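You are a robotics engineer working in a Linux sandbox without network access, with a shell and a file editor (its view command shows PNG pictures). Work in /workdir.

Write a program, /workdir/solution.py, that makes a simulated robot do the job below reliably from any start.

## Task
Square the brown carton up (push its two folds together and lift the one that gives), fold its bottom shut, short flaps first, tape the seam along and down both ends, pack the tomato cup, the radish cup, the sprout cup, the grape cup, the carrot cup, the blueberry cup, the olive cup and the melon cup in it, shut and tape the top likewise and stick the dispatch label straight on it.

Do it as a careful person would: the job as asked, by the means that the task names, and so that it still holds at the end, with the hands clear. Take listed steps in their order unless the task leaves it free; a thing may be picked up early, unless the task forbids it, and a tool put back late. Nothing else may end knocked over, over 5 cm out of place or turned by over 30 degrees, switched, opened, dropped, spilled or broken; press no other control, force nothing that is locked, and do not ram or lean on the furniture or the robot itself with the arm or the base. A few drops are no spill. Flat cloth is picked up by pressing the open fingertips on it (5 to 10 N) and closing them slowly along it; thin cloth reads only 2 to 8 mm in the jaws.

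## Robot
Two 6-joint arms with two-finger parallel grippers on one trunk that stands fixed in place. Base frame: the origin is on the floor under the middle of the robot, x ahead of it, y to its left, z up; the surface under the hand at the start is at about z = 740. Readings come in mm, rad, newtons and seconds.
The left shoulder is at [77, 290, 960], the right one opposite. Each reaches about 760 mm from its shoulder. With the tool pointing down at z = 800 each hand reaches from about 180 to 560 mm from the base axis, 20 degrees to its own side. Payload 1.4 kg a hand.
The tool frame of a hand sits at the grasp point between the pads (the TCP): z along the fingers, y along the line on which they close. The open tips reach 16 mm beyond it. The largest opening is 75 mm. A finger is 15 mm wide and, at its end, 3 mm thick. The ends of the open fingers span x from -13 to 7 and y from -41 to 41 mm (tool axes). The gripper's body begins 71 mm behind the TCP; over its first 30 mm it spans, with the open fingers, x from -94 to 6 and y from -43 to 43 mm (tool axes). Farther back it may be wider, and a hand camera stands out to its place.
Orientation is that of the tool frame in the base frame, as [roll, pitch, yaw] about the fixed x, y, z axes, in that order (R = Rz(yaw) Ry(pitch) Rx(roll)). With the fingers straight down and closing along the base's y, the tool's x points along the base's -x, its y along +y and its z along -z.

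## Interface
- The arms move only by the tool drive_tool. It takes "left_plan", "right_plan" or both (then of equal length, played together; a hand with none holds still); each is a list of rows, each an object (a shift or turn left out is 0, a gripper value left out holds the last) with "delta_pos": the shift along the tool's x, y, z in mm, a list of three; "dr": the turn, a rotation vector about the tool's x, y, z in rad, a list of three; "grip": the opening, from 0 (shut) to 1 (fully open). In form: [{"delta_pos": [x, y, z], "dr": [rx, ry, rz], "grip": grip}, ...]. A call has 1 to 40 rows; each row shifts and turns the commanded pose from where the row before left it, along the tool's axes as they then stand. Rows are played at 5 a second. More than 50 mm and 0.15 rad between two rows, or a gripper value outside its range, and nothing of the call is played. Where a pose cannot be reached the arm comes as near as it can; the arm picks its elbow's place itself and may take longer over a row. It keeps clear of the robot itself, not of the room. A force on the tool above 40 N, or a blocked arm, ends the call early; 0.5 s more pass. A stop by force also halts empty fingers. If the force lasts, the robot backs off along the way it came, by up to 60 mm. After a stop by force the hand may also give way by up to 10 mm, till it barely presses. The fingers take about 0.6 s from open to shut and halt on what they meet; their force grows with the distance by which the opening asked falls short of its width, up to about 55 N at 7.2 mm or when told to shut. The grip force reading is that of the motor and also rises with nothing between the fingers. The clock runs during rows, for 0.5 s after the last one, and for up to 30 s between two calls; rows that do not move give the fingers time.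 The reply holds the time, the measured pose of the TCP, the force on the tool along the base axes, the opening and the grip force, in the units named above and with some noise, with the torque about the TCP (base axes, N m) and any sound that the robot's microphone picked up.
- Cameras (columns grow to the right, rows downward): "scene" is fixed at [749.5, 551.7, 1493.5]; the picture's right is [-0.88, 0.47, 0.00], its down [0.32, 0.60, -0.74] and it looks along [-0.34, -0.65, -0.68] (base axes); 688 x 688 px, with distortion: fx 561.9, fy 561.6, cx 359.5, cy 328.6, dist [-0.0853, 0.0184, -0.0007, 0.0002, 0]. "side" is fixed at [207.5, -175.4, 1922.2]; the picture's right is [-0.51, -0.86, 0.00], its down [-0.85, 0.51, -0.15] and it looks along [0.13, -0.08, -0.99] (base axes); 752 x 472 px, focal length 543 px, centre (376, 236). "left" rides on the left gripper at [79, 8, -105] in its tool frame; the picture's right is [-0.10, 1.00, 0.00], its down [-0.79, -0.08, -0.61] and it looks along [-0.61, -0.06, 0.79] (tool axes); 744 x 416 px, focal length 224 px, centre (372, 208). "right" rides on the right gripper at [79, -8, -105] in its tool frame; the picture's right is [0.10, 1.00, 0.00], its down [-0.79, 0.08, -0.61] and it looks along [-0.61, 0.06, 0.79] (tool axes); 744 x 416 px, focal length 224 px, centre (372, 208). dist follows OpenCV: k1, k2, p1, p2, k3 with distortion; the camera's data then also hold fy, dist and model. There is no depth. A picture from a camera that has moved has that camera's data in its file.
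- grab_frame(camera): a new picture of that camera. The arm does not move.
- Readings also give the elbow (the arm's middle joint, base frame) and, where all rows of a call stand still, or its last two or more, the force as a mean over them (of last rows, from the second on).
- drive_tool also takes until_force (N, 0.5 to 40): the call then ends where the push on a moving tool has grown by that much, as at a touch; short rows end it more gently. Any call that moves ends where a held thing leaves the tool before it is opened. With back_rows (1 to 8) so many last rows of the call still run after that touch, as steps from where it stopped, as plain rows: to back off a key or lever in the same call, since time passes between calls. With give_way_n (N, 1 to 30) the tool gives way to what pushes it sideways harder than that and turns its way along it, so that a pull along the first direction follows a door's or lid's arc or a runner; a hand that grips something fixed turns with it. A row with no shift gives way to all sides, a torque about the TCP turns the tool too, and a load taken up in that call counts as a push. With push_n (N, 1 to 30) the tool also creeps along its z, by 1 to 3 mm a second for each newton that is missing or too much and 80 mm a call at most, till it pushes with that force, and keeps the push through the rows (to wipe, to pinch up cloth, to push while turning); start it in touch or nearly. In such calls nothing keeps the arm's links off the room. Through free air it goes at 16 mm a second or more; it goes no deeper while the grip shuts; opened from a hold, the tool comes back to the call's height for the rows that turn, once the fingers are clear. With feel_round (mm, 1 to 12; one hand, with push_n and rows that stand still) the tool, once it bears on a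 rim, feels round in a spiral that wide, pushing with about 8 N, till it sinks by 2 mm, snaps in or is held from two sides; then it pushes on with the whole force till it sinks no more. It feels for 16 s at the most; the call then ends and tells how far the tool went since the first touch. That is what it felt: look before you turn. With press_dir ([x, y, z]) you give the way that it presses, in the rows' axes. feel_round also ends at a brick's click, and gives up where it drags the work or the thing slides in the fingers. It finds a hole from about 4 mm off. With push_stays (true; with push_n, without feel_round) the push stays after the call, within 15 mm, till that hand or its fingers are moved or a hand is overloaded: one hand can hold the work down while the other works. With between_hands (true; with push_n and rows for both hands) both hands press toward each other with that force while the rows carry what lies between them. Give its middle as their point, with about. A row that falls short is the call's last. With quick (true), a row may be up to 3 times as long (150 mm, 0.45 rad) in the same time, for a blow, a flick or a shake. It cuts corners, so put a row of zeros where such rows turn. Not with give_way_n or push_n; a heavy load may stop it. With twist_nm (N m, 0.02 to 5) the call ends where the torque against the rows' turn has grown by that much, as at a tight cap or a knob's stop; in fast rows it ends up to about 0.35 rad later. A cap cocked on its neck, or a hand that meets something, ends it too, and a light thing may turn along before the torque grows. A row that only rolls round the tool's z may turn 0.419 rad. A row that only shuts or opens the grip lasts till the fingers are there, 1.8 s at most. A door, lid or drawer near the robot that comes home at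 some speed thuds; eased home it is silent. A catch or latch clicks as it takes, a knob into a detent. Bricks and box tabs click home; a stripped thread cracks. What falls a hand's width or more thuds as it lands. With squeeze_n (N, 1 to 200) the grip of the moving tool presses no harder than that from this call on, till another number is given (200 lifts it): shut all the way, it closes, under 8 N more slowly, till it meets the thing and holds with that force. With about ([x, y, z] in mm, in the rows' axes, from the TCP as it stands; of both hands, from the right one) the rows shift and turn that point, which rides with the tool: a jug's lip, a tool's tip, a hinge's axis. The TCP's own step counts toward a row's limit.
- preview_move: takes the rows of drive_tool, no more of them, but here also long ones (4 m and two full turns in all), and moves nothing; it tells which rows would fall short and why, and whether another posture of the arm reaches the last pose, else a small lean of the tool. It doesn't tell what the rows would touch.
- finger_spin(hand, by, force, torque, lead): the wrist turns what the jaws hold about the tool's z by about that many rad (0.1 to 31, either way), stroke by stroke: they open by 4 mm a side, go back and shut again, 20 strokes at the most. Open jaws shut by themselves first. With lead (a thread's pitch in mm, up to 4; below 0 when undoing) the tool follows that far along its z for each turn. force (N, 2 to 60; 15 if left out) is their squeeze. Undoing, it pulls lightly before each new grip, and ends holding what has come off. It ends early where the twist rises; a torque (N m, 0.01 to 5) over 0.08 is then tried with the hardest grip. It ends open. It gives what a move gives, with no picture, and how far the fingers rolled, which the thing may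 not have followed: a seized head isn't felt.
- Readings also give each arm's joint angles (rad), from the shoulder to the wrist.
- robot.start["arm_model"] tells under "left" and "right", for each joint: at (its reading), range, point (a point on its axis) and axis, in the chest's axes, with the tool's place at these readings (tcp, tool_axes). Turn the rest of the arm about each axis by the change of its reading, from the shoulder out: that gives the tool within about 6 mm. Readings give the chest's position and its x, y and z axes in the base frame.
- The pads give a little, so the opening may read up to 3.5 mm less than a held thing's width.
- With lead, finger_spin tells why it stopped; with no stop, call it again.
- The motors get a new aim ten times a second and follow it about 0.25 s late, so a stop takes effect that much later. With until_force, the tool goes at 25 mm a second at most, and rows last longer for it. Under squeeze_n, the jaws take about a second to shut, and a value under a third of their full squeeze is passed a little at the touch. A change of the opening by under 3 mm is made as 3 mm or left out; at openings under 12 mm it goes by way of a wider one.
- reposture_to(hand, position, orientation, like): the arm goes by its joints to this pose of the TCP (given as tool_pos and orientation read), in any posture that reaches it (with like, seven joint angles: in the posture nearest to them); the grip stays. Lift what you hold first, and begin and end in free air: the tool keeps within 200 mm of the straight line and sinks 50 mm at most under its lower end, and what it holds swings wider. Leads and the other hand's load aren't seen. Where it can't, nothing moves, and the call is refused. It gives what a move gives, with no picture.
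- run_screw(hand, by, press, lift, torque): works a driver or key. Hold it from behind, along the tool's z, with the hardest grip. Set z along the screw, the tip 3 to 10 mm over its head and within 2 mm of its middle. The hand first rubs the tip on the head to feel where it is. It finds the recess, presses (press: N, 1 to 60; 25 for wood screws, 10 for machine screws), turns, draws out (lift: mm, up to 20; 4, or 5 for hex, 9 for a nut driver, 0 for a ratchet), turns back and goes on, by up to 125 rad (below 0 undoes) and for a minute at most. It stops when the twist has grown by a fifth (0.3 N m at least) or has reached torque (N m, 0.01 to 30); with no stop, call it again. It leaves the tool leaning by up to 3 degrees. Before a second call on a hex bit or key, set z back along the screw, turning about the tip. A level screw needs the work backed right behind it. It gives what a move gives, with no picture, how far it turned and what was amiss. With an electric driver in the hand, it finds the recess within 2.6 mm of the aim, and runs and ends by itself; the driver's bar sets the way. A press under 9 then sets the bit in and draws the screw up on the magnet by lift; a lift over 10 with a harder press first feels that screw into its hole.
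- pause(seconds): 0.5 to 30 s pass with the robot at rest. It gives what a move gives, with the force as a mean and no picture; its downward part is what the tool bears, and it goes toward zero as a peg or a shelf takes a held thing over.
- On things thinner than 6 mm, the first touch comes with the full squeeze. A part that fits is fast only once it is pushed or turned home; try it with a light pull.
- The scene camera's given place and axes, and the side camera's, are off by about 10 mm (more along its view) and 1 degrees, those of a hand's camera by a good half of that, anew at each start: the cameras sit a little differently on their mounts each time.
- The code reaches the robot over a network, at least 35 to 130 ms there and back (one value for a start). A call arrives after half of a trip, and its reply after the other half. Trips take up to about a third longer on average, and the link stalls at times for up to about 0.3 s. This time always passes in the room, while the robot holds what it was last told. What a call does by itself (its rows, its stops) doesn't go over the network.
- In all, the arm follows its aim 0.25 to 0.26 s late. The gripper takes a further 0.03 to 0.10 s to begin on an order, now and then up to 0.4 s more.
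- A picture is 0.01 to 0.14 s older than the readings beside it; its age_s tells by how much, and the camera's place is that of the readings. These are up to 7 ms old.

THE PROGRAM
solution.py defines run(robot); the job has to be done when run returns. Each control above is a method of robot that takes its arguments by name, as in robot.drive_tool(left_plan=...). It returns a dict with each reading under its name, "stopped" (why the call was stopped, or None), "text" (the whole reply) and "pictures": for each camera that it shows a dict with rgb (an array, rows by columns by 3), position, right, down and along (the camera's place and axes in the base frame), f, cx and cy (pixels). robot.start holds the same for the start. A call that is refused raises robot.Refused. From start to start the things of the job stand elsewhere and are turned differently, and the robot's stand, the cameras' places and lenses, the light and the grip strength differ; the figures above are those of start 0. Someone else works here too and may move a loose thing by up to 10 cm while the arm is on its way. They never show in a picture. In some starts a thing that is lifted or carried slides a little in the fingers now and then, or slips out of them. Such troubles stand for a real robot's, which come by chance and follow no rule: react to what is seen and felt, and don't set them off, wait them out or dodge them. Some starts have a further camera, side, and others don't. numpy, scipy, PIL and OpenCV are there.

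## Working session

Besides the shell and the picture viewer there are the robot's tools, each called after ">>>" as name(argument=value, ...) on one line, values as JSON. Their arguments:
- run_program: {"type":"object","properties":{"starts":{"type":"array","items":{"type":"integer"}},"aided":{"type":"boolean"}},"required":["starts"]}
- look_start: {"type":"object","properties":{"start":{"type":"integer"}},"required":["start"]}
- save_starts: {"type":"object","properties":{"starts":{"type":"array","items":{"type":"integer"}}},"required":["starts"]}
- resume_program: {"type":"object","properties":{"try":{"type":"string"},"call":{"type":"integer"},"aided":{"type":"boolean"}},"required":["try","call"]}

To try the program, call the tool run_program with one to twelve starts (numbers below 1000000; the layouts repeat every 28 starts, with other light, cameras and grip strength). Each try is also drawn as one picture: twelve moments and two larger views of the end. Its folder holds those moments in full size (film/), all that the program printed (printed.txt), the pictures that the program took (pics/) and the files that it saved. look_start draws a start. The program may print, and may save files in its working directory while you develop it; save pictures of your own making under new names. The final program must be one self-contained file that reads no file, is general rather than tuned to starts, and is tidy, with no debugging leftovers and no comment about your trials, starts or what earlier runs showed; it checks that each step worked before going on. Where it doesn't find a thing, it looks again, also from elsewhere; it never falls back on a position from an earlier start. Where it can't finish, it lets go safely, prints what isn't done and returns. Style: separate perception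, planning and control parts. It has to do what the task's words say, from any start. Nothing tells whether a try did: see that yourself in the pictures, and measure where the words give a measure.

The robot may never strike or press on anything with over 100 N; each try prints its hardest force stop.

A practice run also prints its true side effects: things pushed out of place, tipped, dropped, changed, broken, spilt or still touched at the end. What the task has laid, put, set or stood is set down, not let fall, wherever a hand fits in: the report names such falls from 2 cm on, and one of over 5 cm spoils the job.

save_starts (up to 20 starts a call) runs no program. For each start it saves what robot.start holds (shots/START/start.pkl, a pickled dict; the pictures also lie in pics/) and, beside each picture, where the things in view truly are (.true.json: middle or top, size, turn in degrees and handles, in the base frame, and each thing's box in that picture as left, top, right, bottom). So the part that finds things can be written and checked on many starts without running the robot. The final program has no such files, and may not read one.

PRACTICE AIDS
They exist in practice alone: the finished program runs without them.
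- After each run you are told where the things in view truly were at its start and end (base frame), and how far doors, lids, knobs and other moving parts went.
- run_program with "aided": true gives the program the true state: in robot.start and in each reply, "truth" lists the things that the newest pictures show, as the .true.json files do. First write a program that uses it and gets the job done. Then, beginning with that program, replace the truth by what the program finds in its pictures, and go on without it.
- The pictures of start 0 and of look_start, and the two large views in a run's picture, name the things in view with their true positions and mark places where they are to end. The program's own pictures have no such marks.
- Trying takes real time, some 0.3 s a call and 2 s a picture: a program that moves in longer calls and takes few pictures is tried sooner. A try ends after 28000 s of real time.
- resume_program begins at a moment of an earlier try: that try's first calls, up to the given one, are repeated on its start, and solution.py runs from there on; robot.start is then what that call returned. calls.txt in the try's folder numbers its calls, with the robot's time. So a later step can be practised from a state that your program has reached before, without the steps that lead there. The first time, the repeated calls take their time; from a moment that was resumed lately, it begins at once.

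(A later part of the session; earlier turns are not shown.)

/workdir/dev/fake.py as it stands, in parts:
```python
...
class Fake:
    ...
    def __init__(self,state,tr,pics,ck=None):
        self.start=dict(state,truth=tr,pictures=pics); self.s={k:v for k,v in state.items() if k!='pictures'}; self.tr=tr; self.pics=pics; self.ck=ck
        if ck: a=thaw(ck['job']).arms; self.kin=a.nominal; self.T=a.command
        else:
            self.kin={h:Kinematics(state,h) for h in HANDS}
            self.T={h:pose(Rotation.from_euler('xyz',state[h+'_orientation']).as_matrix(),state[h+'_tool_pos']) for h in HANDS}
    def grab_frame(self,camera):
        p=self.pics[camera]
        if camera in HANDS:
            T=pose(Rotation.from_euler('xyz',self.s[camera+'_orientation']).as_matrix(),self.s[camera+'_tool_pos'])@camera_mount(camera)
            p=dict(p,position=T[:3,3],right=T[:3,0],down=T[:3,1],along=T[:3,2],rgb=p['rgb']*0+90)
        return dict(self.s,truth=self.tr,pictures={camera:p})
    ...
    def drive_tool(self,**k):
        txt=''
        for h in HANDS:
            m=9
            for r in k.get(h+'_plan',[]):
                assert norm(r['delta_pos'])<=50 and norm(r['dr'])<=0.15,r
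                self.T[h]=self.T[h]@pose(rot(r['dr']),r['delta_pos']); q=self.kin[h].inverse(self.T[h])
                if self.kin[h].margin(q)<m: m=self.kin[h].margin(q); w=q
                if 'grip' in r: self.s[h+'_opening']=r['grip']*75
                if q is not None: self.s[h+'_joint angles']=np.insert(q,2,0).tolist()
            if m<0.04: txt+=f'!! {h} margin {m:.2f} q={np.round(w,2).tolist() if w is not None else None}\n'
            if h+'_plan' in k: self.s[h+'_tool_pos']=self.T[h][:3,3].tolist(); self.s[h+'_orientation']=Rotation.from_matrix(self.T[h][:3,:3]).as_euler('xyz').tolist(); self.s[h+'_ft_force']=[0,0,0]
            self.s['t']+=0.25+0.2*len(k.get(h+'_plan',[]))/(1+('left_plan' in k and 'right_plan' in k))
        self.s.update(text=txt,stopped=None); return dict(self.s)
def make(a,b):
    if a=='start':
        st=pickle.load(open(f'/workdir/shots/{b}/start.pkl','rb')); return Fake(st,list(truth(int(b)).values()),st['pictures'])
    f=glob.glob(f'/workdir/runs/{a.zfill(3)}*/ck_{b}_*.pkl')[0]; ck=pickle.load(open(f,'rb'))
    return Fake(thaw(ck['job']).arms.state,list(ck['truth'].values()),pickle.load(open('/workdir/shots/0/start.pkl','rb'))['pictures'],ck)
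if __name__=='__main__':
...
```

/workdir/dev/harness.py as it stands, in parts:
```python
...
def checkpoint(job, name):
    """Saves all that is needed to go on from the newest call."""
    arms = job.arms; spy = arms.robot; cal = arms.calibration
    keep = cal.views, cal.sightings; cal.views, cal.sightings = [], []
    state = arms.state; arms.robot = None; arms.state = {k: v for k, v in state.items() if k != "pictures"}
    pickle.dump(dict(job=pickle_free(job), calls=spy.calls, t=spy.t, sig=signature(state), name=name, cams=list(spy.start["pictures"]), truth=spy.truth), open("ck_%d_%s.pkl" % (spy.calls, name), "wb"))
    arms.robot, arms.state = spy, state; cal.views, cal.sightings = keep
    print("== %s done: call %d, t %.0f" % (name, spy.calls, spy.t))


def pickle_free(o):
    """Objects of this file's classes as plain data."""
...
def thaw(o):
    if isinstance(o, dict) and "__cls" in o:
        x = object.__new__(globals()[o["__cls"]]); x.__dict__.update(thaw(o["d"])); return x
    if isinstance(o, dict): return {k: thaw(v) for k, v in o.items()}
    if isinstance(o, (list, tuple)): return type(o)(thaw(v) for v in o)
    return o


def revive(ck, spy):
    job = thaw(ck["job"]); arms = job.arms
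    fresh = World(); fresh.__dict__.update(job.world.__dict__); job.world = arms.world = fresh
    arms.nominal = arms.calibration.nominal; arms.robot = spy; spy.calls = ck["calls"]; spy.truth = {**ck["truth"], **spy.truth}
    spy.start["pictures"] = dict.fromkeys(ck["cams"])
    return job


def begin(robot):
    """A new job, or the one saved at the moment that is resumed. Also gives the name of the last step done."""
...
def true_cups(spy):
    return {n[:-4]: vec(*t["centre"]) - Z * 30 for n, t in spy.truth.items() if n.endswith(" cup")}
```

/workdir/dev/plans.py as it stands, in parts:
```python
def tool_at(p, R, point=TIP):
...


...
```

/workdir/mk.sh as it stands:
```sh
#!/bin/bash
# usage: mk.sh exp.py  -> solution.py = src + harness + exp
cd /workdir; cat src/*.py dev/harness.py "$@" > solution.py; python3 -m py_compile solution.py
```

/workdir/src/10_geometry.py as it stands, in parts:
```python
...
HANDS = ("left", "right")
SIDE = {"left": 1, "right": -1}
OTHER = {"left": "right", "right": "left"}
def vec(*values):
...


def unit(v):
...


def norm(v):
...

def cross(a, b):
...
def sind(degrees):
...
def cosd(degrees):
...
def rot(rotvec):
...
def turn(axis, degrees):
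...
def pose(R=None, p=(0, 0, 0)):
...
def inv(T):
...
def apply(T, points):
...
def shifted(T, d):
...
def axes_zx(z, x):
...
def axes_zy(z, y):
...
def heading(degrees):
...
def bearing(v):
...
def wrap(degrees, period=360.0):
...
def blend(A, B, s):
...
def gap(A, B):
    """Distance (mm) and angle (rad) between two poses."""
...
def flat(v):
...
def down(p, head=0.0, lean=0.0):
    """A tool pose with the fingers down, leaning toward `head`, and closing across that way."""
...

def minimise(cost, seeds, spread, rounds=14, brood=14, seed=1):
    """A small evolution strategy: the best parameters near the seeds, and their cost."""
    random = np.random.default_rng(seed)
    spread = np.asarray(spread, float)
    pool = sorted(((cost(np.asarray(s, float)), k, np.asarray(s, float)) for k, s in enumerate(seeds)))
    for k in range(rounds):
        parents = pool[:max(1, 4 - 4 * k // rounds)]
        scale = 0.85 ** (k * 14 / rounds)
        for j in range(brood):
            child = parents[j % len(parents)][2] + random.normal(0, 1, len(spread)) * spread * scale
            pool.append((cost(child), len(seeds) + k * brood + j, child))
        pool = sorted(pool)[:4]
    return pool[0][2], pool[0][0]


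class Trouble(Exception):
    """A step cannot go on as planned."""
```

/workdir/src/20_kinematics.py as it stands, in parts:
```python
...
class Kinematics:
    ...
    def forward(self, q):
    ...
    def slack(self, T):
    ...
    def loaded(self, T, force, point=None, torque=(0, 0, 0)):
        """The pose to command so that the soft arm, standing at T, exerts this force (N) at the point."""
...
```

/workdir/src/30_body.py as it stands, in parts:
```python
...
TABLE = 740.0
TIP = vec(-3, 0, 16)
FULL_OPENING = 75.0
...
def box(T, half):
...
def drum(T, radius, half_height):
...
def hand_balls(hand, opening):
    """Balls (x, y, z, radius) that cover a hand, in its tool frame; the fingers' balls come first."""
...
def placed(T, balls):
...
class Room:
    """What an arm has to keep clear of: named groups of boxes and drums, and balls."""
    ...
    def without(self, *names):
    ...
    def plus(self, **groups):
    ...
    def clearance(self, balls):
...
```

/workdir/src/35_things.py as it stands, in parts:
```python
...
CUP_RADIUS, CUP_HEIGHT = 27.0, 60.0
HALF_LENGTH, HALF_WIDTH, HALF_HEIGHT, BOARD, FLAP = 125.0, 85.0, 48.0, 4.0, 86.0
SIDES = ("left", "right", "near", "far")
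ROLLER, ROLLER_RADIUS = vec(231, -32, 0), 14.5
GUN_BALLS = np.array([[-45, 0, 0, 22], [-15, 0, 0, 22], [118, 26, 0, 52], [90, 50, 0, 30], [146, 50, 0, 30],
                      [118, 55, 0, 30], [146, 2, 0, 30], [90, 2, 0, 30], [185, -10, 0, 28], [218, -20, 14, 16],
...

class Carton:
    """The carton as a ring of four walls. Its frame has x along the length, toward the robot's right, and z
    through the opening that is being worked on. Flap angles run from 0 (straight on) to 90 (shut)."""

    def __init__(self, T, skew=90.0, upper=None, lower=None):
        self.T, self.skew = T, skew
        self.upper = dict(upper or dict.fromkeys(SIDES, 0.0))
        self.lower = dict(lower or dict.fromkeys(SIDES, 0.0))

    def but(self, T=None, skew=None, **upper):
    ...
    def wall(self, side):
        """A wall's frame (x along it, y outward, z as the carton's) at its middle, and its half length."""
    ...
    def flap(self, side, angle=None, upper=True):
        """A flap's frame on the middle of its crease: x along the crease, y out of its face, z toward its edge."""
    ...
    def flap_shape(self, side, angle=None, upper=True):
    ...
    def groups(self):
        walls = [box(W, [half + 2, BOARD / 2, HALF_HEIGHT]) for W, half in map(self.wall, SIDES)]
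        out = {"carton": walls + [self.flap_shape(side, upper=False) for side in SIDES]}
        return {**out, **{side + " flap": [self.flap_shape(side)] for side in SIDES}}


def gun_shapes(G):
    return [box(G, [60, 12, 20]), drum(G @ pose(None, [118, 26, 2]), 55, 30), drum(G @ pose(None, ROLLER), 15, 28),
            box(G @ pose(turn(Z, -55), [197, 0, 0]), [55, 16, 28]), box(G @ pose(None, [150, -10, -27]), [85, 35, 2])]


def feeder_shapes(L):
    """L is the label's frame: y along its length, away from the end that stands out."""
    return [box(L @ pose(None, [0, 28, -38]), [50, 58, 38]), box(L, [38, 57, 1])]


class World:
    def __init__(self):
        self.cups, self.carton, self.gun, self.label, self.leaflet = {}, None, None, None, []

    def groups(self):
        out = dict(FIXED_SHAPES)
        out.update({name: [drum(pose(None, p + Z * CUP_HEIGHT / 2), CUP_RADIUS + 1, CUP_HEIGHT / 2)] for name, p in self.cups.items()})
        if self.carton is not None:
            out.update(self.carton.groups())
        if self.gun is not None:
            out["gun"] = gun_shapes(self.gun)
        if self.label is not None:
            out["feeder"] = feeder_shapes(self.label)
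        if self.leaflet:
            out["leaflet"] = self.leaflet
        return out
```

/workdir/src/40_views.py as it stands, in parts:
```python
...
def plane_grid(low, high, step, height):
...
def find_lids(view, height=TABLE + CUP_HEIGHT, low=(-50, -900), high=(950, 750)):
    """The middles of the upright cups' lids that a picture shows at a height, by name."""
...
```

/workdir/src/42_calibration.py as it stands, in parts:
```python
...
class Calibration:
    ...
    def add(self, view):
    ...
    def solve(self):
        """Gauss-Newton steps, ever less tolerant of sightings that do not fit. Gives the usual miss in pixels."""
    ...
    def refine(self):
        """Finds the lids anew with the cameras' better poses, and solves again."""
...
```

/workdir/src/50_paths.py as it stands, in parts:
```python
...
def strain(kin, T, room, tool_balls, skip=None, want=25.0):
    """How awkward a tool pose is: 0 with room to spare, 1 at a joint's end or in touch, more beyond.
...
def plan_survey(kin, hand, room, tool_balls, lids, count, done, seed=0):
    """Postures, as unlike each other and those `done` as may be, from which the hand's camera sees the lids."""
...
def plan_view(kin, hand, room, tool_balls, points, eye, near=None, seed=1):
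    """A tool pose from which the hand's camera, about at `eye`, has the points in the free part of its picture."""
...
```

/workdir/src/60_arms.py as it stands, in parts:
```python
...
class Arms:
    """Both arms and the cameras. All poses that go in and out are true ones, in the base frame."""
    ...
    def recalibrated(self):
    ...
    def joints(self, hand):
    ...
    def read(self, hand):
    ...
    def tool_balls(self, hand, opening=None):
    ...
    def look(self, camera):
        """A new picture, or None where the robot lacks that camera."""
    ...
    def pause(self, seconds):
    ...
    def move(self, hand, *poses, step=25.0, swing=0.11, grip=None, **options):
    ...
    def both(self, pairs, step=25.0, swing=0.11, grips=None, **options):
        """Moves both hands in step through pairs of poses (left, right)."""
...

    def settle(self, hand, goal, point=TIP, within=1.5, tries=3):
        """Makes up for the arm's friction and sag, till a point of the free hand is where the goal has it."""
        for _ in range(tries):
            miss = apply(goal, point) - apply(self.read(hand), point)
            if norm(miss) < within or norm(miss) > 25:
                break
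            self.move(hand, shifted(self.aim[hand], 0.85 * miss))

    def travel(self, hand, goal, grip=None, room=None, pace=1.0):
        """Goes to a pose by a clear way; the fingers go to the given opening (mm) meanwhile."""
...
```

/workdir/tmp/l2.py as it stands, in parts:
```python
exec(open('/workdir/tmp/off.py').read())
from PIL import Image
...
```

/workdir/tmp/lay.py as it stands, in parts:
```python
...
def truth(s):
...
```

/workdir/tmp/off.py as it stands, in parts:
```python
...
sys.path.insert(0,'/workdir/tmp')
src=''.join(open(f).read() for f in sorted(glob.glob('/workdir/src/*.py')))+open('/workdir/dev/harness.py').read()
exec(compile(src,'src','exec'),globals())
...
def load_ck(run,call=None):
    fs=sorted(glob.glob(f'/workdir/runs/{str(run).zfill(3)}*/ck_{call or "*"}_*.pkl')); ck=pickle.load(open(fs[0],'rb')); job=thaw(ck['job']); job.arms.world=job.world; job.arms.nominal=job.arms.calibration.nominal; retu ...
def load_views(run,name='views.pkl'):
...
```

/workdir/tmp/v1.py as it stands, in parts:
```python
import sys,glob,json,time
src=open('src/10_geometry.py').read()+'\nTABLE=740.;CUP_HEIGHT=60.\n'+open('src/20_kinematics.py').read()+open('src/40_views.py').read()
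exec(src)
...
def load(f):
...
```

```bash
cd /workdir && python3 - <<'E'
def sub(f,a,b):
    s=open(f).read(); assert a in s,(f,a); open(f,'w').write(s.replace(a,b,1))
f='src/35_things.py'
s=open(f).read(); i=s.index('GUN_BALLS ='); j=s.index('class Carton')
s=s[:i]+'''GUN_HEIGHT = 29.0
GUN_BALLS = np.array([[-45, 0, 0, 22], [-15, 0, 0, 22], [118, 26, 0, 52], [90, 50, 0, 30], [146, 50, 0, 30],
                      [118, 55, 0, 30], [146, 2, 0, 30], [90, 2, 0, 30], [185, -10, 0, 28], [212, -18, 14, 16],
                      [212, -18, -14, 16], [231, -32, 14, 14], [231, -32, -14, 14]], float)


'''+s[j:]
s=s.replace('''        return {**out, **{side + " flap": [self.flap_shape(side)] for side in SIDES}}
''','''        return {**out, **{side + " flap": [self.flap_shape(side)] for side in SIDES}}

    def shapes(self):
        return [shape for group in self.groups().values() for shape in group]

    def set_down(self):
        lowest = min(T[2, 3] - np.abs(T[2, :3]) @ half for T, half, _ in self.shapes())
        return self.but(shifted(self.T, Z * (TABLE - lowest)))

    def turned_over(self):
        """The same carton in a frame whose z goes through the other opening."""
        swap = {"left": "left", "right": "right", "near": "far", "far": "near"}
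        return Carton(self.T @ pose(turn(X, 180)), 180 - self.skew, {s: self.lower[swap[s]] for s in SIDES},
                      {s: self.upper[swap[s]] for s in SIDES})


def lying_carton(corner, along, skew):
    """The carton on its long wall, given the left end of that wall on the table and the way along it."""
    middle = corner + along * (HALF_LENGTH + HALF_WIDTH * cosd(skew)) + Z * (BOARD + HALF_WIDTH * sind(skew))
    return Carton(pose(axes_zx(cross(along, Z), along), middle), skew)


def corners(shapes):
    return np.vstack([apply(T, half * np.array(list(itertools.product((-1, 1), repeat=3)))) for T, half, _ in shapes])
''')
s=s.replace('''        self.cups, self.carton, self.gun, self.label, self.leaflet = {}, None, None, None, []
''','''        self.cups, self.carton, self.gun, self.label, self.leaflet = {}, None, None, None, []
        self.table = None

    def outline_table(self):
        """The table is known to be where the things stand."""
        points = [corners(self.carton.shapes()), apply(self.gun, GUN_BALLS[:, :3]), corners(feeder_shapes(self.label))]
        points += [p + heading(way) * CUP_RADIUS for p in self.cups.values() for way in range(0, 360, 45)]
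        self.table = cv2.convexHull(np.vstack(points)[:, :2].astype(np.float32))

    def overhang(self, points):
        """How far the points stand out beyond the known table; below 0 if they are all on it."""
        return -min(cv2.pointPolygonTest(self.table, (float(p[0]), float(p[1])), True) for p in points)
''')
s=s.replace('''        out.update({name: [drum(pose(None, p + Z * CUP_HEIGHT / 2), CUP_RADIUS + 1, CUP_HEIGHT / 2)] for name, p in self.cups.items()})
''','''        out.update({name: [cup_shape(foot)] for name, foot in self.cups.items()})
''').replace('''def gun_shapes(G):''','''def cup_shape(foot):
    return drum(pose(None, foot + Z * CUP_HEIGHT / 2), CUP_RADIUS + 1, CUP_HEIGHT / 2)


def cup_balls(foot):
    return np.array([[*(foot + Z * height), CUP_RADIUS + 1] for height in (26, 38)])


def gun_shapes(G):''')
open(f,'w').write(s)
sub('src/10_geometry.py','''def minimise(''','''def tool_at(place, R, point):
    """The pose with these axes that has one of its points at the place."""
    return pose(R, place - R @ point)


def backed(T, distance):
    return T @ pose(None, -Z * distance)


def minimise(''')
E
cat > src/52_grips.py <<'E'


# ============================================== planning: cups and the tape gun

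CUP_GRIP = 47.0


def cup_grip(foot, head, lean):
    """The tool on an upright cup. A hand that leans far takes it higher up, and with its very ends."""
    far = max(0.0, abs(lean) - 35) / 30
    return backed(down(foot + Z * (CUP_GRIP + 3 * far), head, lean), 9 * far)


def grip_options(kin, hand, room, foot, lean):
    """The least strain with which a hand at this lean takes or leaves a cup, and its heading then."""
    balls, options = hand_balls(hand, FULL_OPENING), []
    for aside in range(-180, 180, 15) if abs(lean) < 50 else range(-30, 31, 5):
        head = bearing(foot - kin.base) + aside
        grip = cup_grip(foot, head, lean)
        if kin.slack(grip) > 0:
            poses = (grip, shifted(grip, Z * 70))
            options.append((max(strain(kin, T, room, balls, want=18)[0] for T in poses) + abs(aside) / 1000, head))
    return min(options, default=(9.0, 0.0))


def plan_cup_move(kin, hand, room, foot, spots):
    """The best (strain, lean, heading at the cup, spot, heading there) by which to move a cup to one of the spots."""
    plans = []
    for lean in (0, 15, 30, 42, 52, 60, 66):
        value, head = grip_options(kin, hand, room, foot, lean)
        for rank, spot in enumerate(spots if value < 1 else []):
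            there, last = grip_options(kin, hand, room, spot, lean)
            plans.append((max(value, there) + lean / 250 + rank / 40, lean, head, spot, last))
            if there < 0.3:
                break
    return min(plans, key=lambda plan: plan[0], default=(9.0,))


def free_spots(world, room, near, keep_out):
    """Places on the table with room for a cup and a hand round it, those closest to `near` first."""
    grid = plane_grid((150, -750), (800, 650), 25.0, TABLE).reshape(-1, 3)
    balls = np.column_stack([grid + Z * 30, np.full(len(grid), CUP_RADIUS)])
    gaps = room.without("table").gaps(balls).min(0)
    if len(keep_out):
        apart = np.linalg.norm(balls[:, None, :3] - keep_out[None, :, :3], axis=2) - keep_out[:, 3] - CUP_RADIUS
        gaps = np.minimum(gaps, apart.min(1) + 10)
    spots = [(norm(p - near) - 2 * min(free, 70), k) for k, (p, free) in enumerate(zip(grid, gaps))
             if free > 32 and world.overhang([p]) < -15]
    return [grid[k] for _, k in sorted(spots)[:24]]


CARRY_GRIP = pose(axes_zy(-Z, Y), [15, 0, 0])
TAPING_GRIP = pose(axes_zy(-Z, -Y), [40, 0, 0])


def plan_gun_rest(kin, world, room, keep_out):
    """A place for the lying gun where the hand can leave it and take it again the other way round."""
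    balls, things = hand_balls("right", 52), room.without("table").plus(work=keep_out)

    def gun_at_rest(p):
        return pose(turn(Z, p[2]), [p[0], p[1], TABLE + GUN_HEIGHT])

    def trouble(p):
        G = gun_at_rest(p)
        values = [strain(kin, shifted(G @ grip, Z * up), room, balls, want=12)[0]
                  for grip in (CARRY_GRIP, TAPING_GRIP) for up in (0, 110)]
        return max(*values, 1 - things.gaps(placed(G, GUN_BALLS)).min() / 22,
                   1 + world.overhang(apply(G, [[20, 0, 0], [118, 26, 0], [200, -10, 0]])) / 25)

    home = world.gun[:3, 3]
    seeds = [(home[0] + x, home[1] + y, bearing(home + vec(x, y, 0) - kin.base) + yaw)
             for x in (-40, 30, 100) for y in (-200, -130, -60, 10) for yaw in (-95, 80, 100)]
    p, _ = minimise(lambda p: max(trouble(p), 0.2) + norm(p[:2] - home[:2]) / 3000, seeds, (30, 30, 12), rounds=20)
    return gun_at_rest(p), trouble(p)
E
cat > src/54_carton_moves.py <<'E'


# ========================================== planning: squaring and turning the carton

class Squaring:
    """The hands' poses, and their pushes, that open the flat carton into a tube and bend it past square."""

    def __init__(self, carton, site):
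        self.along, self.toward = unit(flat(carton.T[:3, 0])), unit(flat(carton.T[:3, 2]))
        self.fold = flat(carton.T[:3, 3]) + Z * TABLE - self.along * (HALF_LENGTH + HALF_WIDTH * cosd(carton.skew))
        self.slide = float(np.clip((site[:3, 3] - self.fold) @ self.along - HALF_LENGTH, 0, 170))

    def tip(self, distance, height, tilt):
        """Shut fingers with their end at a distance from the left fold; they tilt to point toward the right."""
        R = axes_zx(self.along * sind(tilt) - Z * cosd(tilt), self.toward)
        return tool_at(self.fold + self.along * distance + Z * height, R, TIP)

    def beside_folds(self, height):
        return self.tip(-13, height, 5), self.tip(435, height, -5)

    def pop(self):
        """Both tips and the force between them, while the right fold is pushed in and lifted."""
        return [(self.tip(-3 + inward, 3, 8), self.tip(423 - 1.3 * inward, height, -8), force)
                for inward, height, force in ((0, 3, 5), (6, 10, 15), (6, 15, 28), (6, 45, 28))]

    def rise(self, skew, force):
        """Both tips and their force with the right wall pushed up to this angle."""
        shift = self.slide * np.interp(skew, [30, 45, 90], [0, 0.12, 1]) if force else self.slide
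        radius, pressing = 170 if skew < 35 and force else 158, skew < 50 and force
        tilt = np.interp(skew, [30, 45, 60, 75, 90, 105], [8, 10, 20, 25, 35, 40]) if force else 40
        return (self.tip(shift, 3 if pressing else 12, tilt),
                self.tip(shift + 250 + radius * cosd(skew), radius * sind(skew), -15 if force else -35), force)

    def finger_on_wall(self, skew, radius, tilt):
        """The open right hand with its lower finger's end on the right wall, and that point."""
        place = self.fold + self.along * (250 + radius * cosd(skew)) + Z * radius * sind(skew)
        R = axes_zx(-self.along * sind(tilt) - Z * cosd(tilt), self.toward) @ turn(Y, -20)
        return tool_at(place, R, TIP - Y * FULL_OPENING / 2 * np.sign(R[2, 1])), place

    def cradle(self, skew):
        """The open right hand astride the upper right edge."""
        tilt = min(45.0, (180 - skew) * 0.45)
        return self.finger_on_wall(skew, 170 - FULL_OPENING * sind(tilt) / sind(skew), tilt)

    def carton(self, skew, shift=0.0):
        return lying_carton(self.fold + self.along * shift, self.along, skew)


def carry_path(carton, goal, count, lift):
    """The carton's poses from where it stands to the goal, clear of the table."""
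    path = [carton.but(blend(carton.T, goal, k / count)).set_down().T for k in range(count + 1)]
    return [path[0]] + [shifted(T, Z * lift) for T in path] + [path[-1]]


def flap_grip(carton, along, slant, bend, flip, depth=26.0):
    """In the carton's frame: the pads on both faces of the far flap, the fingers coming over its edge."""
    R = axes_zy(-Z * cosd(slant) + X * sind(slant), Y * flip)
    return carton.but(np.eye(4)).flap("far", bend) @ pose(R, [along, 0, FLAP - depth])


def plan_stand_up(kin, hand, carton, room, goal):
    """The tool poses by which one hand, holding the lying carton's uppermost flap, stands it up at the goal."""
    body, balls = Room(carton.but(np.eye(4)).groups()).without("far flap"), hand_balls(hand, 24)
    rest = carton.upper["far"]

    def grips(p, flip, path):
        bends = np.interp(np.linspace(0, 1, len(path)), [0.35, 0.85], p[2:]) + rest
        return [flap_grip(carton, p[0], p[1], bend, flip) for bend in bends]

    def trouble(p, flip, path=carry_path(carton, goal, 4, 10)):
        behind, wide = (71, 94) if p[1] * flip < 0 else (85, 99)
        local = grips(p, flip, path)
        values = [1 - (behind * cosd(p[1]) - wide * abs(sind(p[1])) - 14) / 15]
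        values += [strain(kin, T @ grip, room, balls)[0] for T, grip in zip(path, local)]
        for T, grip in ((path[0], local[0]), (path[-1], local[-1])):
            values += [1 - body.clearance(placed(grip, balls)) / 12, strain(kin, backed(T @ grip, 50), room, balls)[0]]
        return max(values) + 0.2 * np.mean(values) + abs(p[0]) / 200 + abs(p[2]) / 100 + abs(p[3]) / 80

    seeds = [(along, slant, -15, 15) for along in (-50, 0, 50) for slant in (-25, 0, 25)]
    value, flip, p = min((value, flip, tuple(p)) for flip in (1, -1)
                         for p, value in [minimise(lambda p: trouble(p, flip), seeds, (15, 10, 8, 8), rounds=12)])
    path = carry_path(carton, goal, 6, 10)
    return value, [T @ grip for T, grip in zip(path, grips(np.array(p), flip, path))]


# ==================================================== planning: folding the flaps

class Touch:
    """A hand's pose on the work: the place where it touches, the way in which it pushes, and its opening."""

    def __init__(self, T, place, push, opening):
        self.T, self.place, self.push, self.opening = T, place, push, opening

    def pressing(self, kin, force):
        return kin.loaded(self.T, self.push * force, self.place)


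HOOK_KEYS = np.array([[0, 35, 11, 0, 56, 20], [45, 35, 11, 0, 56, 20], [60, 36, 8, 25, 44, 16], [90, 36, 0, 80, 14, 4],
                      [120, 28, 0, 90, 14, 0], [155, 16, 0, 90, 14, 0]], float)


def hook(carton, hand, angle, off=0.0, radius=63.0):
    """The pad of the outer finger on the short flap at the hand's own end."""
    lean, tilt, roll, opening, aside = (np.interp(angle, HOOK_KEYS[:, 0], column) for column in HOOK_KEYS.T[1:])
    inward, away = -carton.wall(hand)[0][:3, 1], carton.T[:3, 1]
    fingers = (inward * sind(lean) - Z * cosd(lean)) * cosd(tilt) + away * sind(tilt)
    R = axes_zx(fingers, -away * cosd(roll) - inward * sind(roll))
    F = carton.flap(hand, angle)
    place = apply(F, [-aside, BOARD / 2 + off, radius])
    return Touch(tool_at(place, R, vec(0, SIDE[hand] * opening / 2, 15)), place, -F[:3, 1], opening)


LONG_FLAP_KEYS = {"near": [(0, 16, 3), (8, 16, 8), (20, 15, 10), (35, 12, 9), (50, 8, 8), (65, 2, 8), (78, -4, 8), (90, -6, 10)],
                  "far": [(0, 18, 3), (8, 18, 8), (20, 17, 10), (35, 15, 9), (50, 12, 8), (65, 7, 11), (78, 3, 15), (90, 0, 18)]}


def flat_press(carton, side, angle, slope, up=0.0, along=-65.0, opening=34.0):
    """The back of the left hand's lower finger on a long flap's edge, sloping toward the way of folding."""
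    push = -Z * cosd(slope) - carton.wall(side)[0][:3, 1] * sind(slope)
    way = heading(bearing(carton.T[:3, 0]) + 52)
    R = axes_zy(unit(way - push * (way @ push)) * cosd(18) + push * sind(18), -push)
    place = apply(carton.flap(side, angle), [0, BOARD / 2, FLAP]) + carton.T[:3, 0] * along + Z * up
    return Touch(tool_at(place, R, vec(-13.5, -opening / 2 - 17, -26)), place, push, opening)
E
cat > src/70_job.py <<'E'


# ======================================================== control: looking

class Eyes:
    """Takes the cameras to where they see a thing, and keeps the world up to date."""

    def __init__(self, arms):
        self.arms, self.world = arms, arms.world

    def fixed_views(self):
        return [view for view in map(self.arms.look, ("scene", "side")) if view]

    def hand_view(self, hand, points, eye):
        arms = self.arms
        for seed in (1, 2):
            try:
                arms.travel(hand, plan_view(arms.kin[hand], hand, arms.room(hand), arms.tool_balls(hand), points, eye,
                                            arms.joints(hand), seed))
                break
            except Trouble:
                continue
        return arms.look(hand)

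    def view_from_side(self, hand, points, distance):
        middle = np.mean(points, axis=0)
        return self.hand_view(hand, points, middle + unit([-0.3, 0.55 * SIDE[hand], 0.78]) * distance)

    def calibrate(self):
        arms, calibration = self.arms, self.arms.calibration
        self.world.leaflet = [box(pose(None, [880, 0, 860]), [260, 900, 150])]
        for hand in HANDS:
            arms.park(hand)
        for view in self.fixed_views():
            calibration.add(view)
        for hand in HANDS:
            done = []
            for side, count in ((1, 3), (1, 6), (-1, 3)):
                self.world.cups = {name: p - Z * CUP_HEIGHT for name, p in calibration.lids.items()}
                lids = np.array([p for p in calibration.lids.values() if (p[1] > -130) == (side > 0)])
                if len(lids) == 0 or (hand, side) == ("left", -1):
                    continue
                stops = plan_survey(arms.kin[hand], hand, arms.room(hand), arms.tool_balls(hand), lids, count, done, len(done))
                while stops:
                    q = stops.pop(int(np.argmin(np.linalg.norm(np.array(stops) - arms.joints(hand), axis=1))))
                    arms.travel(hand, arms.kin[hand].forward(q))
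                    calibration.add(arms.look(hand))
                    done.append(q)
                calibration.solve()
                arms.recalibrated()
            arms.park(hand)
        calibration.refine()
        arms.recalibrated()
        self.world.cups = {name: p - Z * CUP_HEIGHT for name, p in calibration.lids.items()}

    def survey(self):
        self.calibrate()
        world, views = self.world, self.arms.calibration.views
        world.carton, world.gun, world.label = find_flat_carton(views), find_gun(views), find_label(views)
        world.leaflet = find_leaflet(views, world)
        world.outline_table()

    def carton(self, *hands):
        points = corners(self.world.carton.shapes())
        views = [self.view_from_side(hand, points[::5], 400) for hand in hands]
        self.world.carton = fit_carton(views + self.fixed_views(), self.world.carton)
        return self.world.carton

    def gun(self):
        view = self.view_from_side("right", apply(self.world.gun, GUN_BALLS[:, :3]), 330)
        self.world.gun = find_gun([view], self.world.gun)
        return self.world.gun

    def cup(self, hand, name):
        lid = self.world.cups[name] + Z * CUP_HEIGHT
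        eye = lid + unit(flat(self.arms.kin[hand].base - lid)) * 130 + Z * 250
        for other, place in find_lids(self.hand_view(hand, lid, eye)).items():
            if other in self.world.cups and (other == name or norm(flat(place - self.world.cups[other])) > 12):
                self.world.cups[other] = place - Z * CUP_HEIGHT
        return self.world.cups[name]
E
cat > src/72_handling.py <<'E'


# =============================================== control: cups and the tape gun

class Handling:
    """Takes, carries and sets down the cups and the tape gun."""

    def __init__(self, arms, eyes):
        self.arms, self.eyes, self.world = arms, eyes, arms.world

    def take_cup(self, hand, name, head, lean):
        arms, foot = self.arms, self.world.cups[name]
        grip = cup_grip(foot, head, lean)
        arms.travel(hand, shifted(grip, Z * 70), grip=FULL_OPENING)
        arms.move(hand, shifted(grip, Z * 38))
        arms.settle(hand, shifted(grip, Z * 38))
        arms.move(hand, shifted(arms.aim[hand], -Z * 38), step=15)
        arms.grip(hand, 0, 2, squeeze_n=12)
        if not 44 < arms.opening(hand) < 58:
            raise Trouble("the %s cup is not in the fingers" % name)
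        del self.world.cups[name]
        arms.load[hand] = placed(inv(grip), cup_balls(foot))
        arms.move(hand, shifted(grip, Z * 80), step=20)

    def leave_cup(self, hand, name, foot, head, lean):
        arms, grip = self.arms, cup_grip(foot, head, lean)
        arms.travel(hand, shifted(grip, Z * 80))
        arms.move(hand, shifted(grip, Z * 15), shifted(grip, -Z), step=15)
        arms.let_go(hand, FULL_OPENING)
        self.world.cups[name] = foot
        arms.move(hand, shifted(grip, Z * 70), step=20)

    def shift_cup(self, name, near, keep_out):
        """Stands a cup on a free spot of the table, close to `near` and clear of the given balls."""
        arms, world = self.arms, self.world
        hand = "left" if world.cups[name][1] > -130 else "right"
        arms.park(OTHER[hand])
        foot = self.eyes.cup(hand, name)
        room = arms.room(hand).without(name)
        value, *plan = plan_cup_move(arms.kin[hand], hand, room, foot, free_spots(world, room, near, keep_out))
        if value > 1.2:
            raise Trouble("there is no way to move the %s cup" % name)
        lean, head, spot, last = plan
        self.take_cup(hand, name, head, lean)
        self.leave_cup(hand, name, spot, last, lean)

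    def clear(self, balls, keep_out):
        """Moves the cups that stand among the balls out of the way."""
        for name, foot in list(self.world.cups.items()):
            if Room({name: [cup_shape(foot)]}).clearance(balls) < 12:
                self.shift_cup(name, foot, np.vstack([balls, keep_out]))

    def take_gun(self, grip):
        arms, hand = self.arms, "right"
        T = self.eyes.gun() @ grip
        arms.travel(hand, shifted(T, Z * 110), grip=52)
        arms.move(hand, shifted(T, Z * 45))
        arms.settle(hand, shifted(T, Z * 45))
        arms.move(hand, shifted(arms.aim[hand], -Z * 45), step=15)
        arms.grip(hand, 0, 2, squeeze_n=200)
        if not 17 < arms.opening(hand) < 25:
            raise Trouble("the tape gun is not in the fingers")
        self.world.gun, arms.load[hand] = None, placed(inv(grip), GUN_BALLS)
        arms.move(hand, shifted(T, Z * 90), step=15)

    def leave_gun(self, G, grip):
        arms, hand, T = self.arms, "right", G @ grip
        arms.travel(hand, shifted(T, Z * 90), pace=0.6)
        arms.move(hand, shifted(T, Z * 15), T, step=15)
        arms.let_go(hand, 52)
        self.world.gun = G
        arms.move(hand, shifted(T, Z * 110))
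E
python3 - <<'E'
def sub(f,a,b):
    s=open(f).read(); assert a in s,(f,a); open(f,'w').write(s.replace(a,b,1))
f='/workdir/src/60_arms.py'
sub(f,'''    def settle(self''','''    def let_go(self, hand, opening):
        self.grip(hand, opening, 2)
        self.load[hand] = np.zeros((0, 4))

    def park(self, hand):
        """Takes an arm to its own side, out of the way of the other and of the cameras."""
        head = 75 * SIDE[hand]
        place = down(flat(self.kin[hand].base) + heading(head) * 270 + Z * 985, head, 12)
        if gap(self.aim[hand], place)[0] > 20:
            self.travel(hand, place)

    def settle(self''')
E
cat > src/74_carton_work.py <<'E'


# ================================================= control: shaping the carton

class Folding:
    """Squares the carton up, turns it, and folds its flaps."""

    def __init__(self, arms, eyes):
        self.arms, self.eyes, self.world = arms, eyes, arms.world

    def squeeze(self, plan, stations, step):
        """Takes both tips through the stations, pushing toward each other."""
        pairs = [[self.arms.kin[hand].loaded(T, plan.along * SIDE[hand] * force, apply(T, TIP)) for hand, T in zip(HANDS, tips)]
                 for *tips, force in stations]
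        for pair in pairs:
            self.arms.both([pair], step=step)

    def pop(self, plan):
        arms = self.arms
        for hand, T in zip(HANDS, plan.beside_folds(90)):
            arms.travel(hand, T, grip=0)
        arms.both([plan.beside_folds(22)])
        for hand, T in zip(HANDS, plan.beside_folds(22)):
            arms.settle(hand, T)
        arms.both([[shifted(arms.aim[hand], -Z * 19) for hand in HANDS]], step=10)
        self.squeeze(plan, plan.pop(), 5)
        self.squeeze(plan, [plan.rise(*key) for key in ((30, 12), (45, 10), (60, 9), (75, 8), (90, 7), (105, 6))], 12)
        self.squeeze(plan, [plan.rise(skew, 0) for skew in (80, 55, 30)], 14)
        off = shifted(arms.aim["right"], plan.along * 40)
        arms.move("right", off, shifted(off, plan.along * 10 + Z * 50))
        self.world.carton = plan.carton(42, plan.slide)

    def bend_past_square(self, plan):
        """With the left tip as a stop, raises the right wall; then presses the tube over from above."""
        arms, kin, along = self.arms, self.arms.kin["right"], plan.along
        start = self.world.carton.skew

        def lean_on(touch, ahead, downward):
            T, place = touch
            arms.move("right", kin.loaded(T, -along * ahead - Z * downward, place), step=10)

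        arms.travel("right", shifted(plan.finger_on_wall(start, 170, 50)[0], along * 40 + Z * 30), grip=FULL_OPENING)
        arms.move("right", plan.finger_on_wall(start, 145, 50)[0], step=15)
        for skew in (55, 70):
            lean_on(plan.finger_on_wall(max(skew, start), 130, 48), 2, 0)
        lean_on(plan.cradle(85), 2, 2)
        lean_on(plan.cradle(97), 2, 10)
        arms.move("left", plan.tip(-30, 20, 40), plan.tip(-60, 90, 40), plan.tip(-190, 200, 20))
        for skew, force in ((110, 8), (125, 5), (140, 3), (150, 3)):
            lean_on(plan.cradle(skew), 1.5, force)
        last = plan.cradle(85)[0]
        arms.move("right", *[plan.cradle(skew)[0] for skew in (140, 125, 110, 95)],
                  *[shifted(last, (Z + along) * off) for off in (30, 70)], step=15)
        self.world.carton = plan.carton(86)

    def stand_up(self, goal):
        """Takes the lying carton by its uppermost flap and stands it at the goal."""
        arms, carton = self.arms, self.world.carton
        room = Room(self.world.groups()).without(*carton.groups())
        plans = {hand: plan_stand_up(arms.kin[hand], hand, carton, room, goal) for hand in HANDS}
        hand = min(HANDS, key=lambda hand: plans[hand][0] + 0.15 * SIDE[hand])
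        poses = plans[hand][1]
        arms.park(OTHER[hand])
        arms.travel(hand, backed(poses[0], 60), grip=55)
        arms.move(hand, poses[0], step=12)
        arms.grip(hand, 0, 2, squeeze_n=200)
        if not 1.2 < arms.opening(hand) < 6:
            raise Trouble("the carton's flap is not in the fingers")
        arms.move(hand, *poses[1:], step=15, swing=0.08)
        arms.let_go(hand, 50)
        self.world.carton = carton.but(goal).set_down()
        arms.move(hand, backed(poses[-1], 55), step=15)

    def press_through(self, stations, force):
        """Leads both hands through their touches, each pushing as hard as it takes to keep up."""
        arms, forces = self.arms, dict.fromkeys(HANDS, force)
        for k, touches in enumerate(stations):
            for _ in range(4):
                arms.both([[touch.pressing(arms.kin[hand], forces[hand] * (1 if k else 0.5)) for hand, touch in zip(HANDS, touches)]],
                          step=8, swing=0.08, grips={hand: touch.opening for hand, touch in zip(HANDS, touches)})
                lags = [0.0]
                for hand, touch in zip(HANDS, touches if k else []):
                    point = apply(inv(touch.T), touch.place)
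                    lags.append((touch.place - apply(arms.read(hand), point)) @ touch.push)
                    give = (apply(touch.pressing(arms.kin[hand], 1), point) - touch.place) @ touch.push
                    forces[hand] = float(np.clip(forces[hand] + 0.7 * lags[-1] / (give + 0.4), 2, 10))
                if max(lags) < 5:
                    break

    def hook_short_flaps(self, last):
        arms, carton = self.arms, self.world.carton
        for hand in HANDS:
            arms.travel(hand, hook(carton, hand, 0, 30, 70).T, grip=56)
        self.press_through([[hook(carton, hand, angle) for hand in HANDS] for angle in (*range(0, last, 15), last)], 5)

    def crease_short_flaps(self):
        """Bends both short flaps so far in that they stay about shut."""
        arms, carton = self.arms, self.world.carton
        self.hook_short_flaps(148)
        arms.pause(12)
        arms.both([[hook(carton, hand, angle).T for hand in HANDS] for angle in (135, 120, 105, 90)], step=15)
        arms.both([[shifted(hook(carton, hand, 90).T, Z * up - carton.T[:3, 0] * SIDE[hand] * out) for hand in HANDS]
                   for up, out in ((30, 10), (70, 70))])
        self.world.carton = carton.but(left=95, right=95, skew=90)

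    def press_long_flap(self, side):
        arms, carton, keys = self.arms, self.world.carton, LONG_FLAP_KEYS[side]
        arms.travel("left", flat_press(carton, side, 0, keys[0][1], 30).T, grip=34)
        for angle, slope, force in keys:
            touch = flat_press(carton, side, angle, slope, 8 if angle < 40 else 0)
            arms.move("left", touch.pressing(arms.kin["left"], force), step=8, swing=0.08)

    def shut_long_flaps(self):
        """Creases the near flap, folds the far one, and stays with the left hand on both."""
        arms, carton = self.arms, self.world.carton
        self.press_long_flap("near")
        arms.pause(6)
        arms.move("left", *[flat_press(carton, "near", *key).T for key in ((78, -4), (60, 0), (50, 3, 15), (50, 3, 70))], step=12)
        self.world.carton = carton.but(near=50)
        self.press_long_flap("far")
        arms.move("left", shifted(arms.aim["left"], -Z * 10), step=5)
        self.world.carton = carton.but(near=90, far=90)
E
cat > src/80_job.py <<'E'


# ================================================================= the job

class Job:
    def __init__(self, robot):
        self.world = World()
        self.arms = Arms(robot, self.world)
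        self.eyes = Eyes(self.arms)
        self.handling, self.folding = Handling(self.arms, self.eyes), Folding(self.arms, self.eyes)
        self.site = self.gun_home = self.gun_rest = None

    def survey(self):
        self.eyes.survey()
        self.site = plan_site(self.world)

    def make_room(self):
        """Lays the tape gun ready, and clears the cups from where the carton and the hands will be."""
        arms, world = self.arms, self.world
        plan = Squaring(world.carton, self.site)
        tubes = [plan.carton(skew, plan.slide) for skew in (30, 90, 150)]
        standing = box(self.site, [HALF_LENGTH + 45, HALF_WIDTH + 70, 150])
        shapes = [standing] + [shape for carton in (world.carton, *tubes) for shape in carton.shapes()]
        tips = [plan.beside_folds(3), plan.rise(60, 9), plan.rise(105, 6), (plan.tip(plan.slide - 30, 20, 40), plan.beside_folds(3)[1])]
        hands = np.vstack([placed(T, hand_balls(hand, 0)) for pair in tips for hand, T in zip(HANDS, pair)])
        self.gun_home = self.eyes.gun()
        keep_out = shapes + [box(T, [60, 22, 10]) for T in [shifted(plan.beside_folds(3)[1], Z * 15)]]
        self.gun_rest, _ = plan_gun_rest(arms.kin["right"], world, Room(world.groups()).without("gun"), keep_out)
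        self.handling.take_gun(CARRY_GRIP)
        self.handling.leave_gun(self.gun_rest, CARRY_GRIP)
        self.handling.clear(np.vstack([hands, filling(shapes)]), np.zeros((0, 4)))

    def square_up(self):
        plan = Squaring(self.eyes.carton(*HANDS), self.site)
        self.folding.pop(plan)
        self.folding.bend_past_square(Squaring(self.eyes.carton("right"), self.site))

    def stand_up(self):
        self.eyes.carton(*HANDS)
        self.folding.stand_up(self.site)

    def fold_bottom(self):
        self.eyes.carton(*HANDS)
        self.folding.crease_short_flaps()
        self.eyes.carton(*HANDS)
        self.arms.park("right")
        self.folding.shut_long_flaps()
E
cat >> src/35_things.py <<'E'


def filling(shapes):
    """Points, as balls of no size, that fill the parts of the shapes that are as low as a cup."""
    grid = plane_grid((100, -800), (900, 700), 14.0, 0).reshape(-1, 3)
    balls = np.vstack([np.column_stack([grid + Z * (TABLE + height), np.zeros(len(grid))]) for height in (5, 30, 55)])
    return balls[Room({"shapes": shapes}).gaps(balls).min(0) < 8]
E
cat >> src/54_carton_moves.py <<'E'


def plan_site(world):
    """Where the carton stands to be folded and taped: on the table, as near as may be to where the arms work best."""
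    def site(p):
        return pose(turn(Z, p[2]), [p[0], p[1], TABLE + HALF_HEIGHT + FLAP])

    def cost(p):
        feet = apply(site(p), [[x * HALF_LENGTH, y * HALF_WIDTH, 0] for x in (-1, 1) for y in (-1, 1)])
        return norm((p - best) * [1, 0.6, 3]) + 10 * max(0, world.overhang(feet) - 10)

    best = vec(400, -80, -90)
    own = vec(*world.carton.T[:2, 3], bearing(world.carton.T[:3, 0]))
    return site(minimise(cost, [best, own], (25, 25, 6), rounds=30)[0])
E
cat > dev/truth.py <<'E'


# ------------------------------------------------------------- dev: perception by truth
DEV = {}
_look = Arms.look
def look_with_truth(self, camera):
    v = _look(self, camera)
    if v: v.truth = dict(self.robot.fresh)
    return v
Arms.look = look_with_truth


def seen(views):
    out = {}
    for v in views: out.update(getattr(v, "truth", {}))
    return out


def record(kind, views, belief, truth):
    spy = DEV["spy"]
    if spy.dry: return
    keep = []
    for v in views:
        w = copy.copy(v); w.rgb = np.clip(v.rgb, 0, 255).round().astype(np.uint8); keep.append(w)
    pickle.dump(pickle_free(dict(views=keep, belief=belief, truth=truth)), open("rec_%s_%03d.pkl" % (kind, spy.calls), "wb"))


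def true_carton(t, belief):
    """The carton that fits the truth best; `belief` tells which way up it is."""
    best = None
    for over in (0, 1):
        sides = dict(left="left", right="right", near="back" if over else "front", far="front" if over else "back")
        ends = ("top", "bottom") if over else ("bottom", "top")
        c0 = belief.but()
        for s, n in sides.items():
            for d, e in zip((c0.upper, c0.lower), ends):
                k = t.get("brown carton %s %s flap" % (n, e))
                if k: d[s] = k["now"]
        def model(x): return c0.but(pose(rot(np.radians(x[3:6])) @ c0.T[:3, :3], c0.T[:3, 3] + x[:3]), c0.skew + x[6])
        def res(x):
            c = model(x); out = [x * 0.02]
            for s, n in sides.items():
                k = t.get("brown carton" if n == "front" else "brown carton %s wall" % n)
                if k:
                    out.append(c.wall(s)[0][:3, 3] - k["centre"])
                    if n == "front": out.append([wrap(bearing(c.T[:3, 0]) - k["yaw"]) * 2])
                    else:
                        a = 180 - k["now"] if n == "back" else k["now"]; out.append([((180 - a if over else a) - c.skew) * 2])
                for up, e in zip((True, False), ends):
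                    k = t.get("brown carton %s %s flap" % (n, e))
                    if k: out.append(apply(c.flap(s, upper=up), Z * FLAP / 2) - k["centre"])
            return np.concatenate(out)
        r = least_squares(res, np.zeros(7), loss="soft_l1", f_scale=3)
        value = r.cost + norm(r.x[3:6]) / 2
        if best is None or value < best[0]: best = value, model(r.x)
    return best[1]


def show(c):
    R = c.T[:3, :3]
    return "at %s yaw %.0f pitch %.0f roll %.0f skew %.0f up %s low %s" % (c.T[:3, 3].round(), bearing(R[:, 0]), math.degrees(math.atan2(R[2, 1], R[2, 2])), math.degrees(math.asin(R[2, 0])), c.skew, [round(c.upper[s]) for s in SIDES], [round(c.lower[s]) for s in SIDES])


def peek(job, tag="", cams=("scene", "side")):
    """Prints the true carton."""
    if DEV["spy"].dry: return job.world.carton
    c = true_carton(seen([v for v in map(job.arms.look, cams) if v]), DEV.get("peeked") or job.world.carton); print("  ", tag, show(c)); DEV["peeked"] = c
    return c


def truth_flat_carton(views):
    t = {**DEV["spy"].truth, **seen(views)}; k = t["brown carton"]; ex = heading(k["yaw"])
    return lying_carton(vec(*k["centre"][:2], TABLE) - ex * 125, ex, 2)


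def truth_fit_carton(views, belief):
    if DEV["spy"].dry: return belief
    c = true_carton(seen(views), belief); record("carton", views, belief, c); print("   carton", show(c)); DEV["peeked"] = None
    return c


def truth_gun(views, guess=None):
    if DEV["spy"].dry and guess is not None: return guess
    k = {**DEV["spy"].truth, **seen(views)}["red tape gun"]; G = pose(turn(Z, k["yaw"]), k["handles"][0])
    if guess is not None: record("gun", views, guess, G)
    return G


def truth_label(views, guess=None):
    k = {**DEV["spy"].truth, **seen(views)}["dispatch label"]
    return pose(turn(Z, k["yaw"]), k["centre"])


def truth_leaflet(views, world):
    c = world.carton.T[:3, 3]; way = heading(bearing(world.gun[:3, 0]) - 10)
    return [box(pose(turn(Z, bearing(way)) @ turn(Y, 30), flat(c) + way * 365 + Z * 870), [5, 230, 150])]


def use_truth(*kinds):
    for kind in kinds: globals()[{"flat": "find_flat_carton", "carton": "fit_carton", "gun": "find_gun", "label": "find_label", "leaflet": "find_leaflet"}[kind]] = globals()[{"flat": "truth_flat_carton", "carton": "truth_fit_carton"}.get(kind, "truth_" + kind)]


def steps(robot, names):
    spy, job, last = begin(robot); DEV["spy"] = spy
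    for name in names[names.index(last) + 1 if last in names else 0:]:
        getattr(job, name)(); checkpoint(job, name)
    return spy, job
E
python3 - <<'E'
def sub(f,a,b):
    s=open(f).read(); assert a in s,(f,a); open(f,'w').write(s.replace(a,b,1))
f='/workdir/dev/harness.py'
sub(f,'''    pickle.dump(dict(job=pickle_free(job),''','''    pickle.dump(dict(job=pickle_free({k: v for k, v in job.__dict__.items() if k in ("world", "arms") or type(v).__name__ not in globals() or type(v).__name__ in ("Carton", "Touch")}),''')
sub(f,'''    job = thaw(ck["job"]); arms = job.arms
    fresh = World(); fresh.__dict__.update(job.world.__dict__); job.world = arms.world = fresh
    arms.nominal''','''    saved = thaw(ck["job"]); job = Job(ck_robot()); arms = job.arms
    job.world.__dict__.update(saved.pop("world").__dict__); arms.__dict__.update({k: v for k, v in saved.pop("arms").__dict__.items() if k != "world"}); job.__dict__.update(saved)
    arms.nominal''')
sub(f,'''def revive(''','''def ck_robot():
    class R: start = pickle.load(open("/workdir/shots/0/start.pkl", "rb"))
    return R


def revive(''')
sub('/workdir/dev/fake.py',"a=thaw(ck['job']).arms;","a=thaw(ck['job'])['arms'];")
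sub('/workdir/dev/fake.py',"thaw(ck['job']).arms.state","thaw(ck['job'])['arms'].state")
sub('/workdir/dev/fake.py',"if 'grip' in r: self.s[h+'_opening']=r['grip']*75","if 'grip' in r: self.s[h+'_opening']=r['grip']*75 or {'take_cup':51,'take_gun':22,'stand_up':2.7}.get(sys._getframe(4).f_code.co_name,0)")
sub('/workdir/dev/fake.py',"p=self.pics[camera]\n","p=self.pics[camera]\n        if camera not in HANDS and self.s['t']>60: p=dict(p,rgb=p['rgb']*0+90)\n")
sub('/workdir/mk.sh','dev/harness.py','dev/harness.py dev/truth.py')
sub('/workdir/tmp/off.py',"+open('/workdir/dev/harness.py').read()","+open('/workdir/dev/harness.py').read()+open('/workdir/dev/truth.py').read()")
sub('/workdir/tmp/off.py',"job=thaw(ck['job']); job.arms.world=job.world; job.arms.nominal=job.arms.calibration.nominal; return job,ck","return revive(ck,type('S',(),dict(truth={},start={}))()),ck")
E
cat > dev/x3.py <<'E'

def run(robot):
    use_truth("flat", "carton", "gun", "label", "leaflet")
    if type(robot).__name__ == 'Fake' and not robot.ck:
        def cal(self):
            self.world.cups = true_cups(DEV["spy"]); [self.arms.park(h) for h in HANDS]
        Eyes.calibrate = cal
    spy, job = steps(robot, ["survey", "make_room", "square_up", "stand_up", "fold_bottom"])
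    print(job.site[:3, 3], bearing(job.site[:3, 0]), job.gun_rest[:3, 3], bearing(job.gun_rest[:3, 0])); peek(job)
E
./mk.sh dev/x3.py && time ./dry.sh start 11 8
```

```text
    ~~~~~~~~~~~~~~~~^^
  File "solution.py", line 1385, in survey
    world.carton, world.gun, world.label = find_flat_carton(views), find_gun(views), find_label(views)
                                                                    ~~~~~~~~^^^^^^^
  File "solution.py", line 1830, in truth_gun
    k = {**DEV["spy"].truth, **seen(views)}["red tape gun"]; G = pose(turn(Z, k["yaw"]), k["handles"][0])
        ~~~~~~~~~~~~~~~~~~~~~~~~~~~~~~~~~~~^^^^^^^^^^^^^^^^
KeyError: 'red tape gun'
    self.eyes.survey()
  File "solution.py", line 1385, in survey
    world.carton, world.gun, world.label = find_flat_carton(views), find_gun(views), find_label(views)
  File "solution.py", line 1830, in truth_gun
    k = {**DEV["spy"].truth, **seen(views)}["red tape gun"]; G = pose(turn(Z, k["yaw"]), k["handles"][0])
KeyError: 'red tape gun'
DRY FAIL
real	0m0.650s
user	0m0.700s
sys	0m0.063s
```

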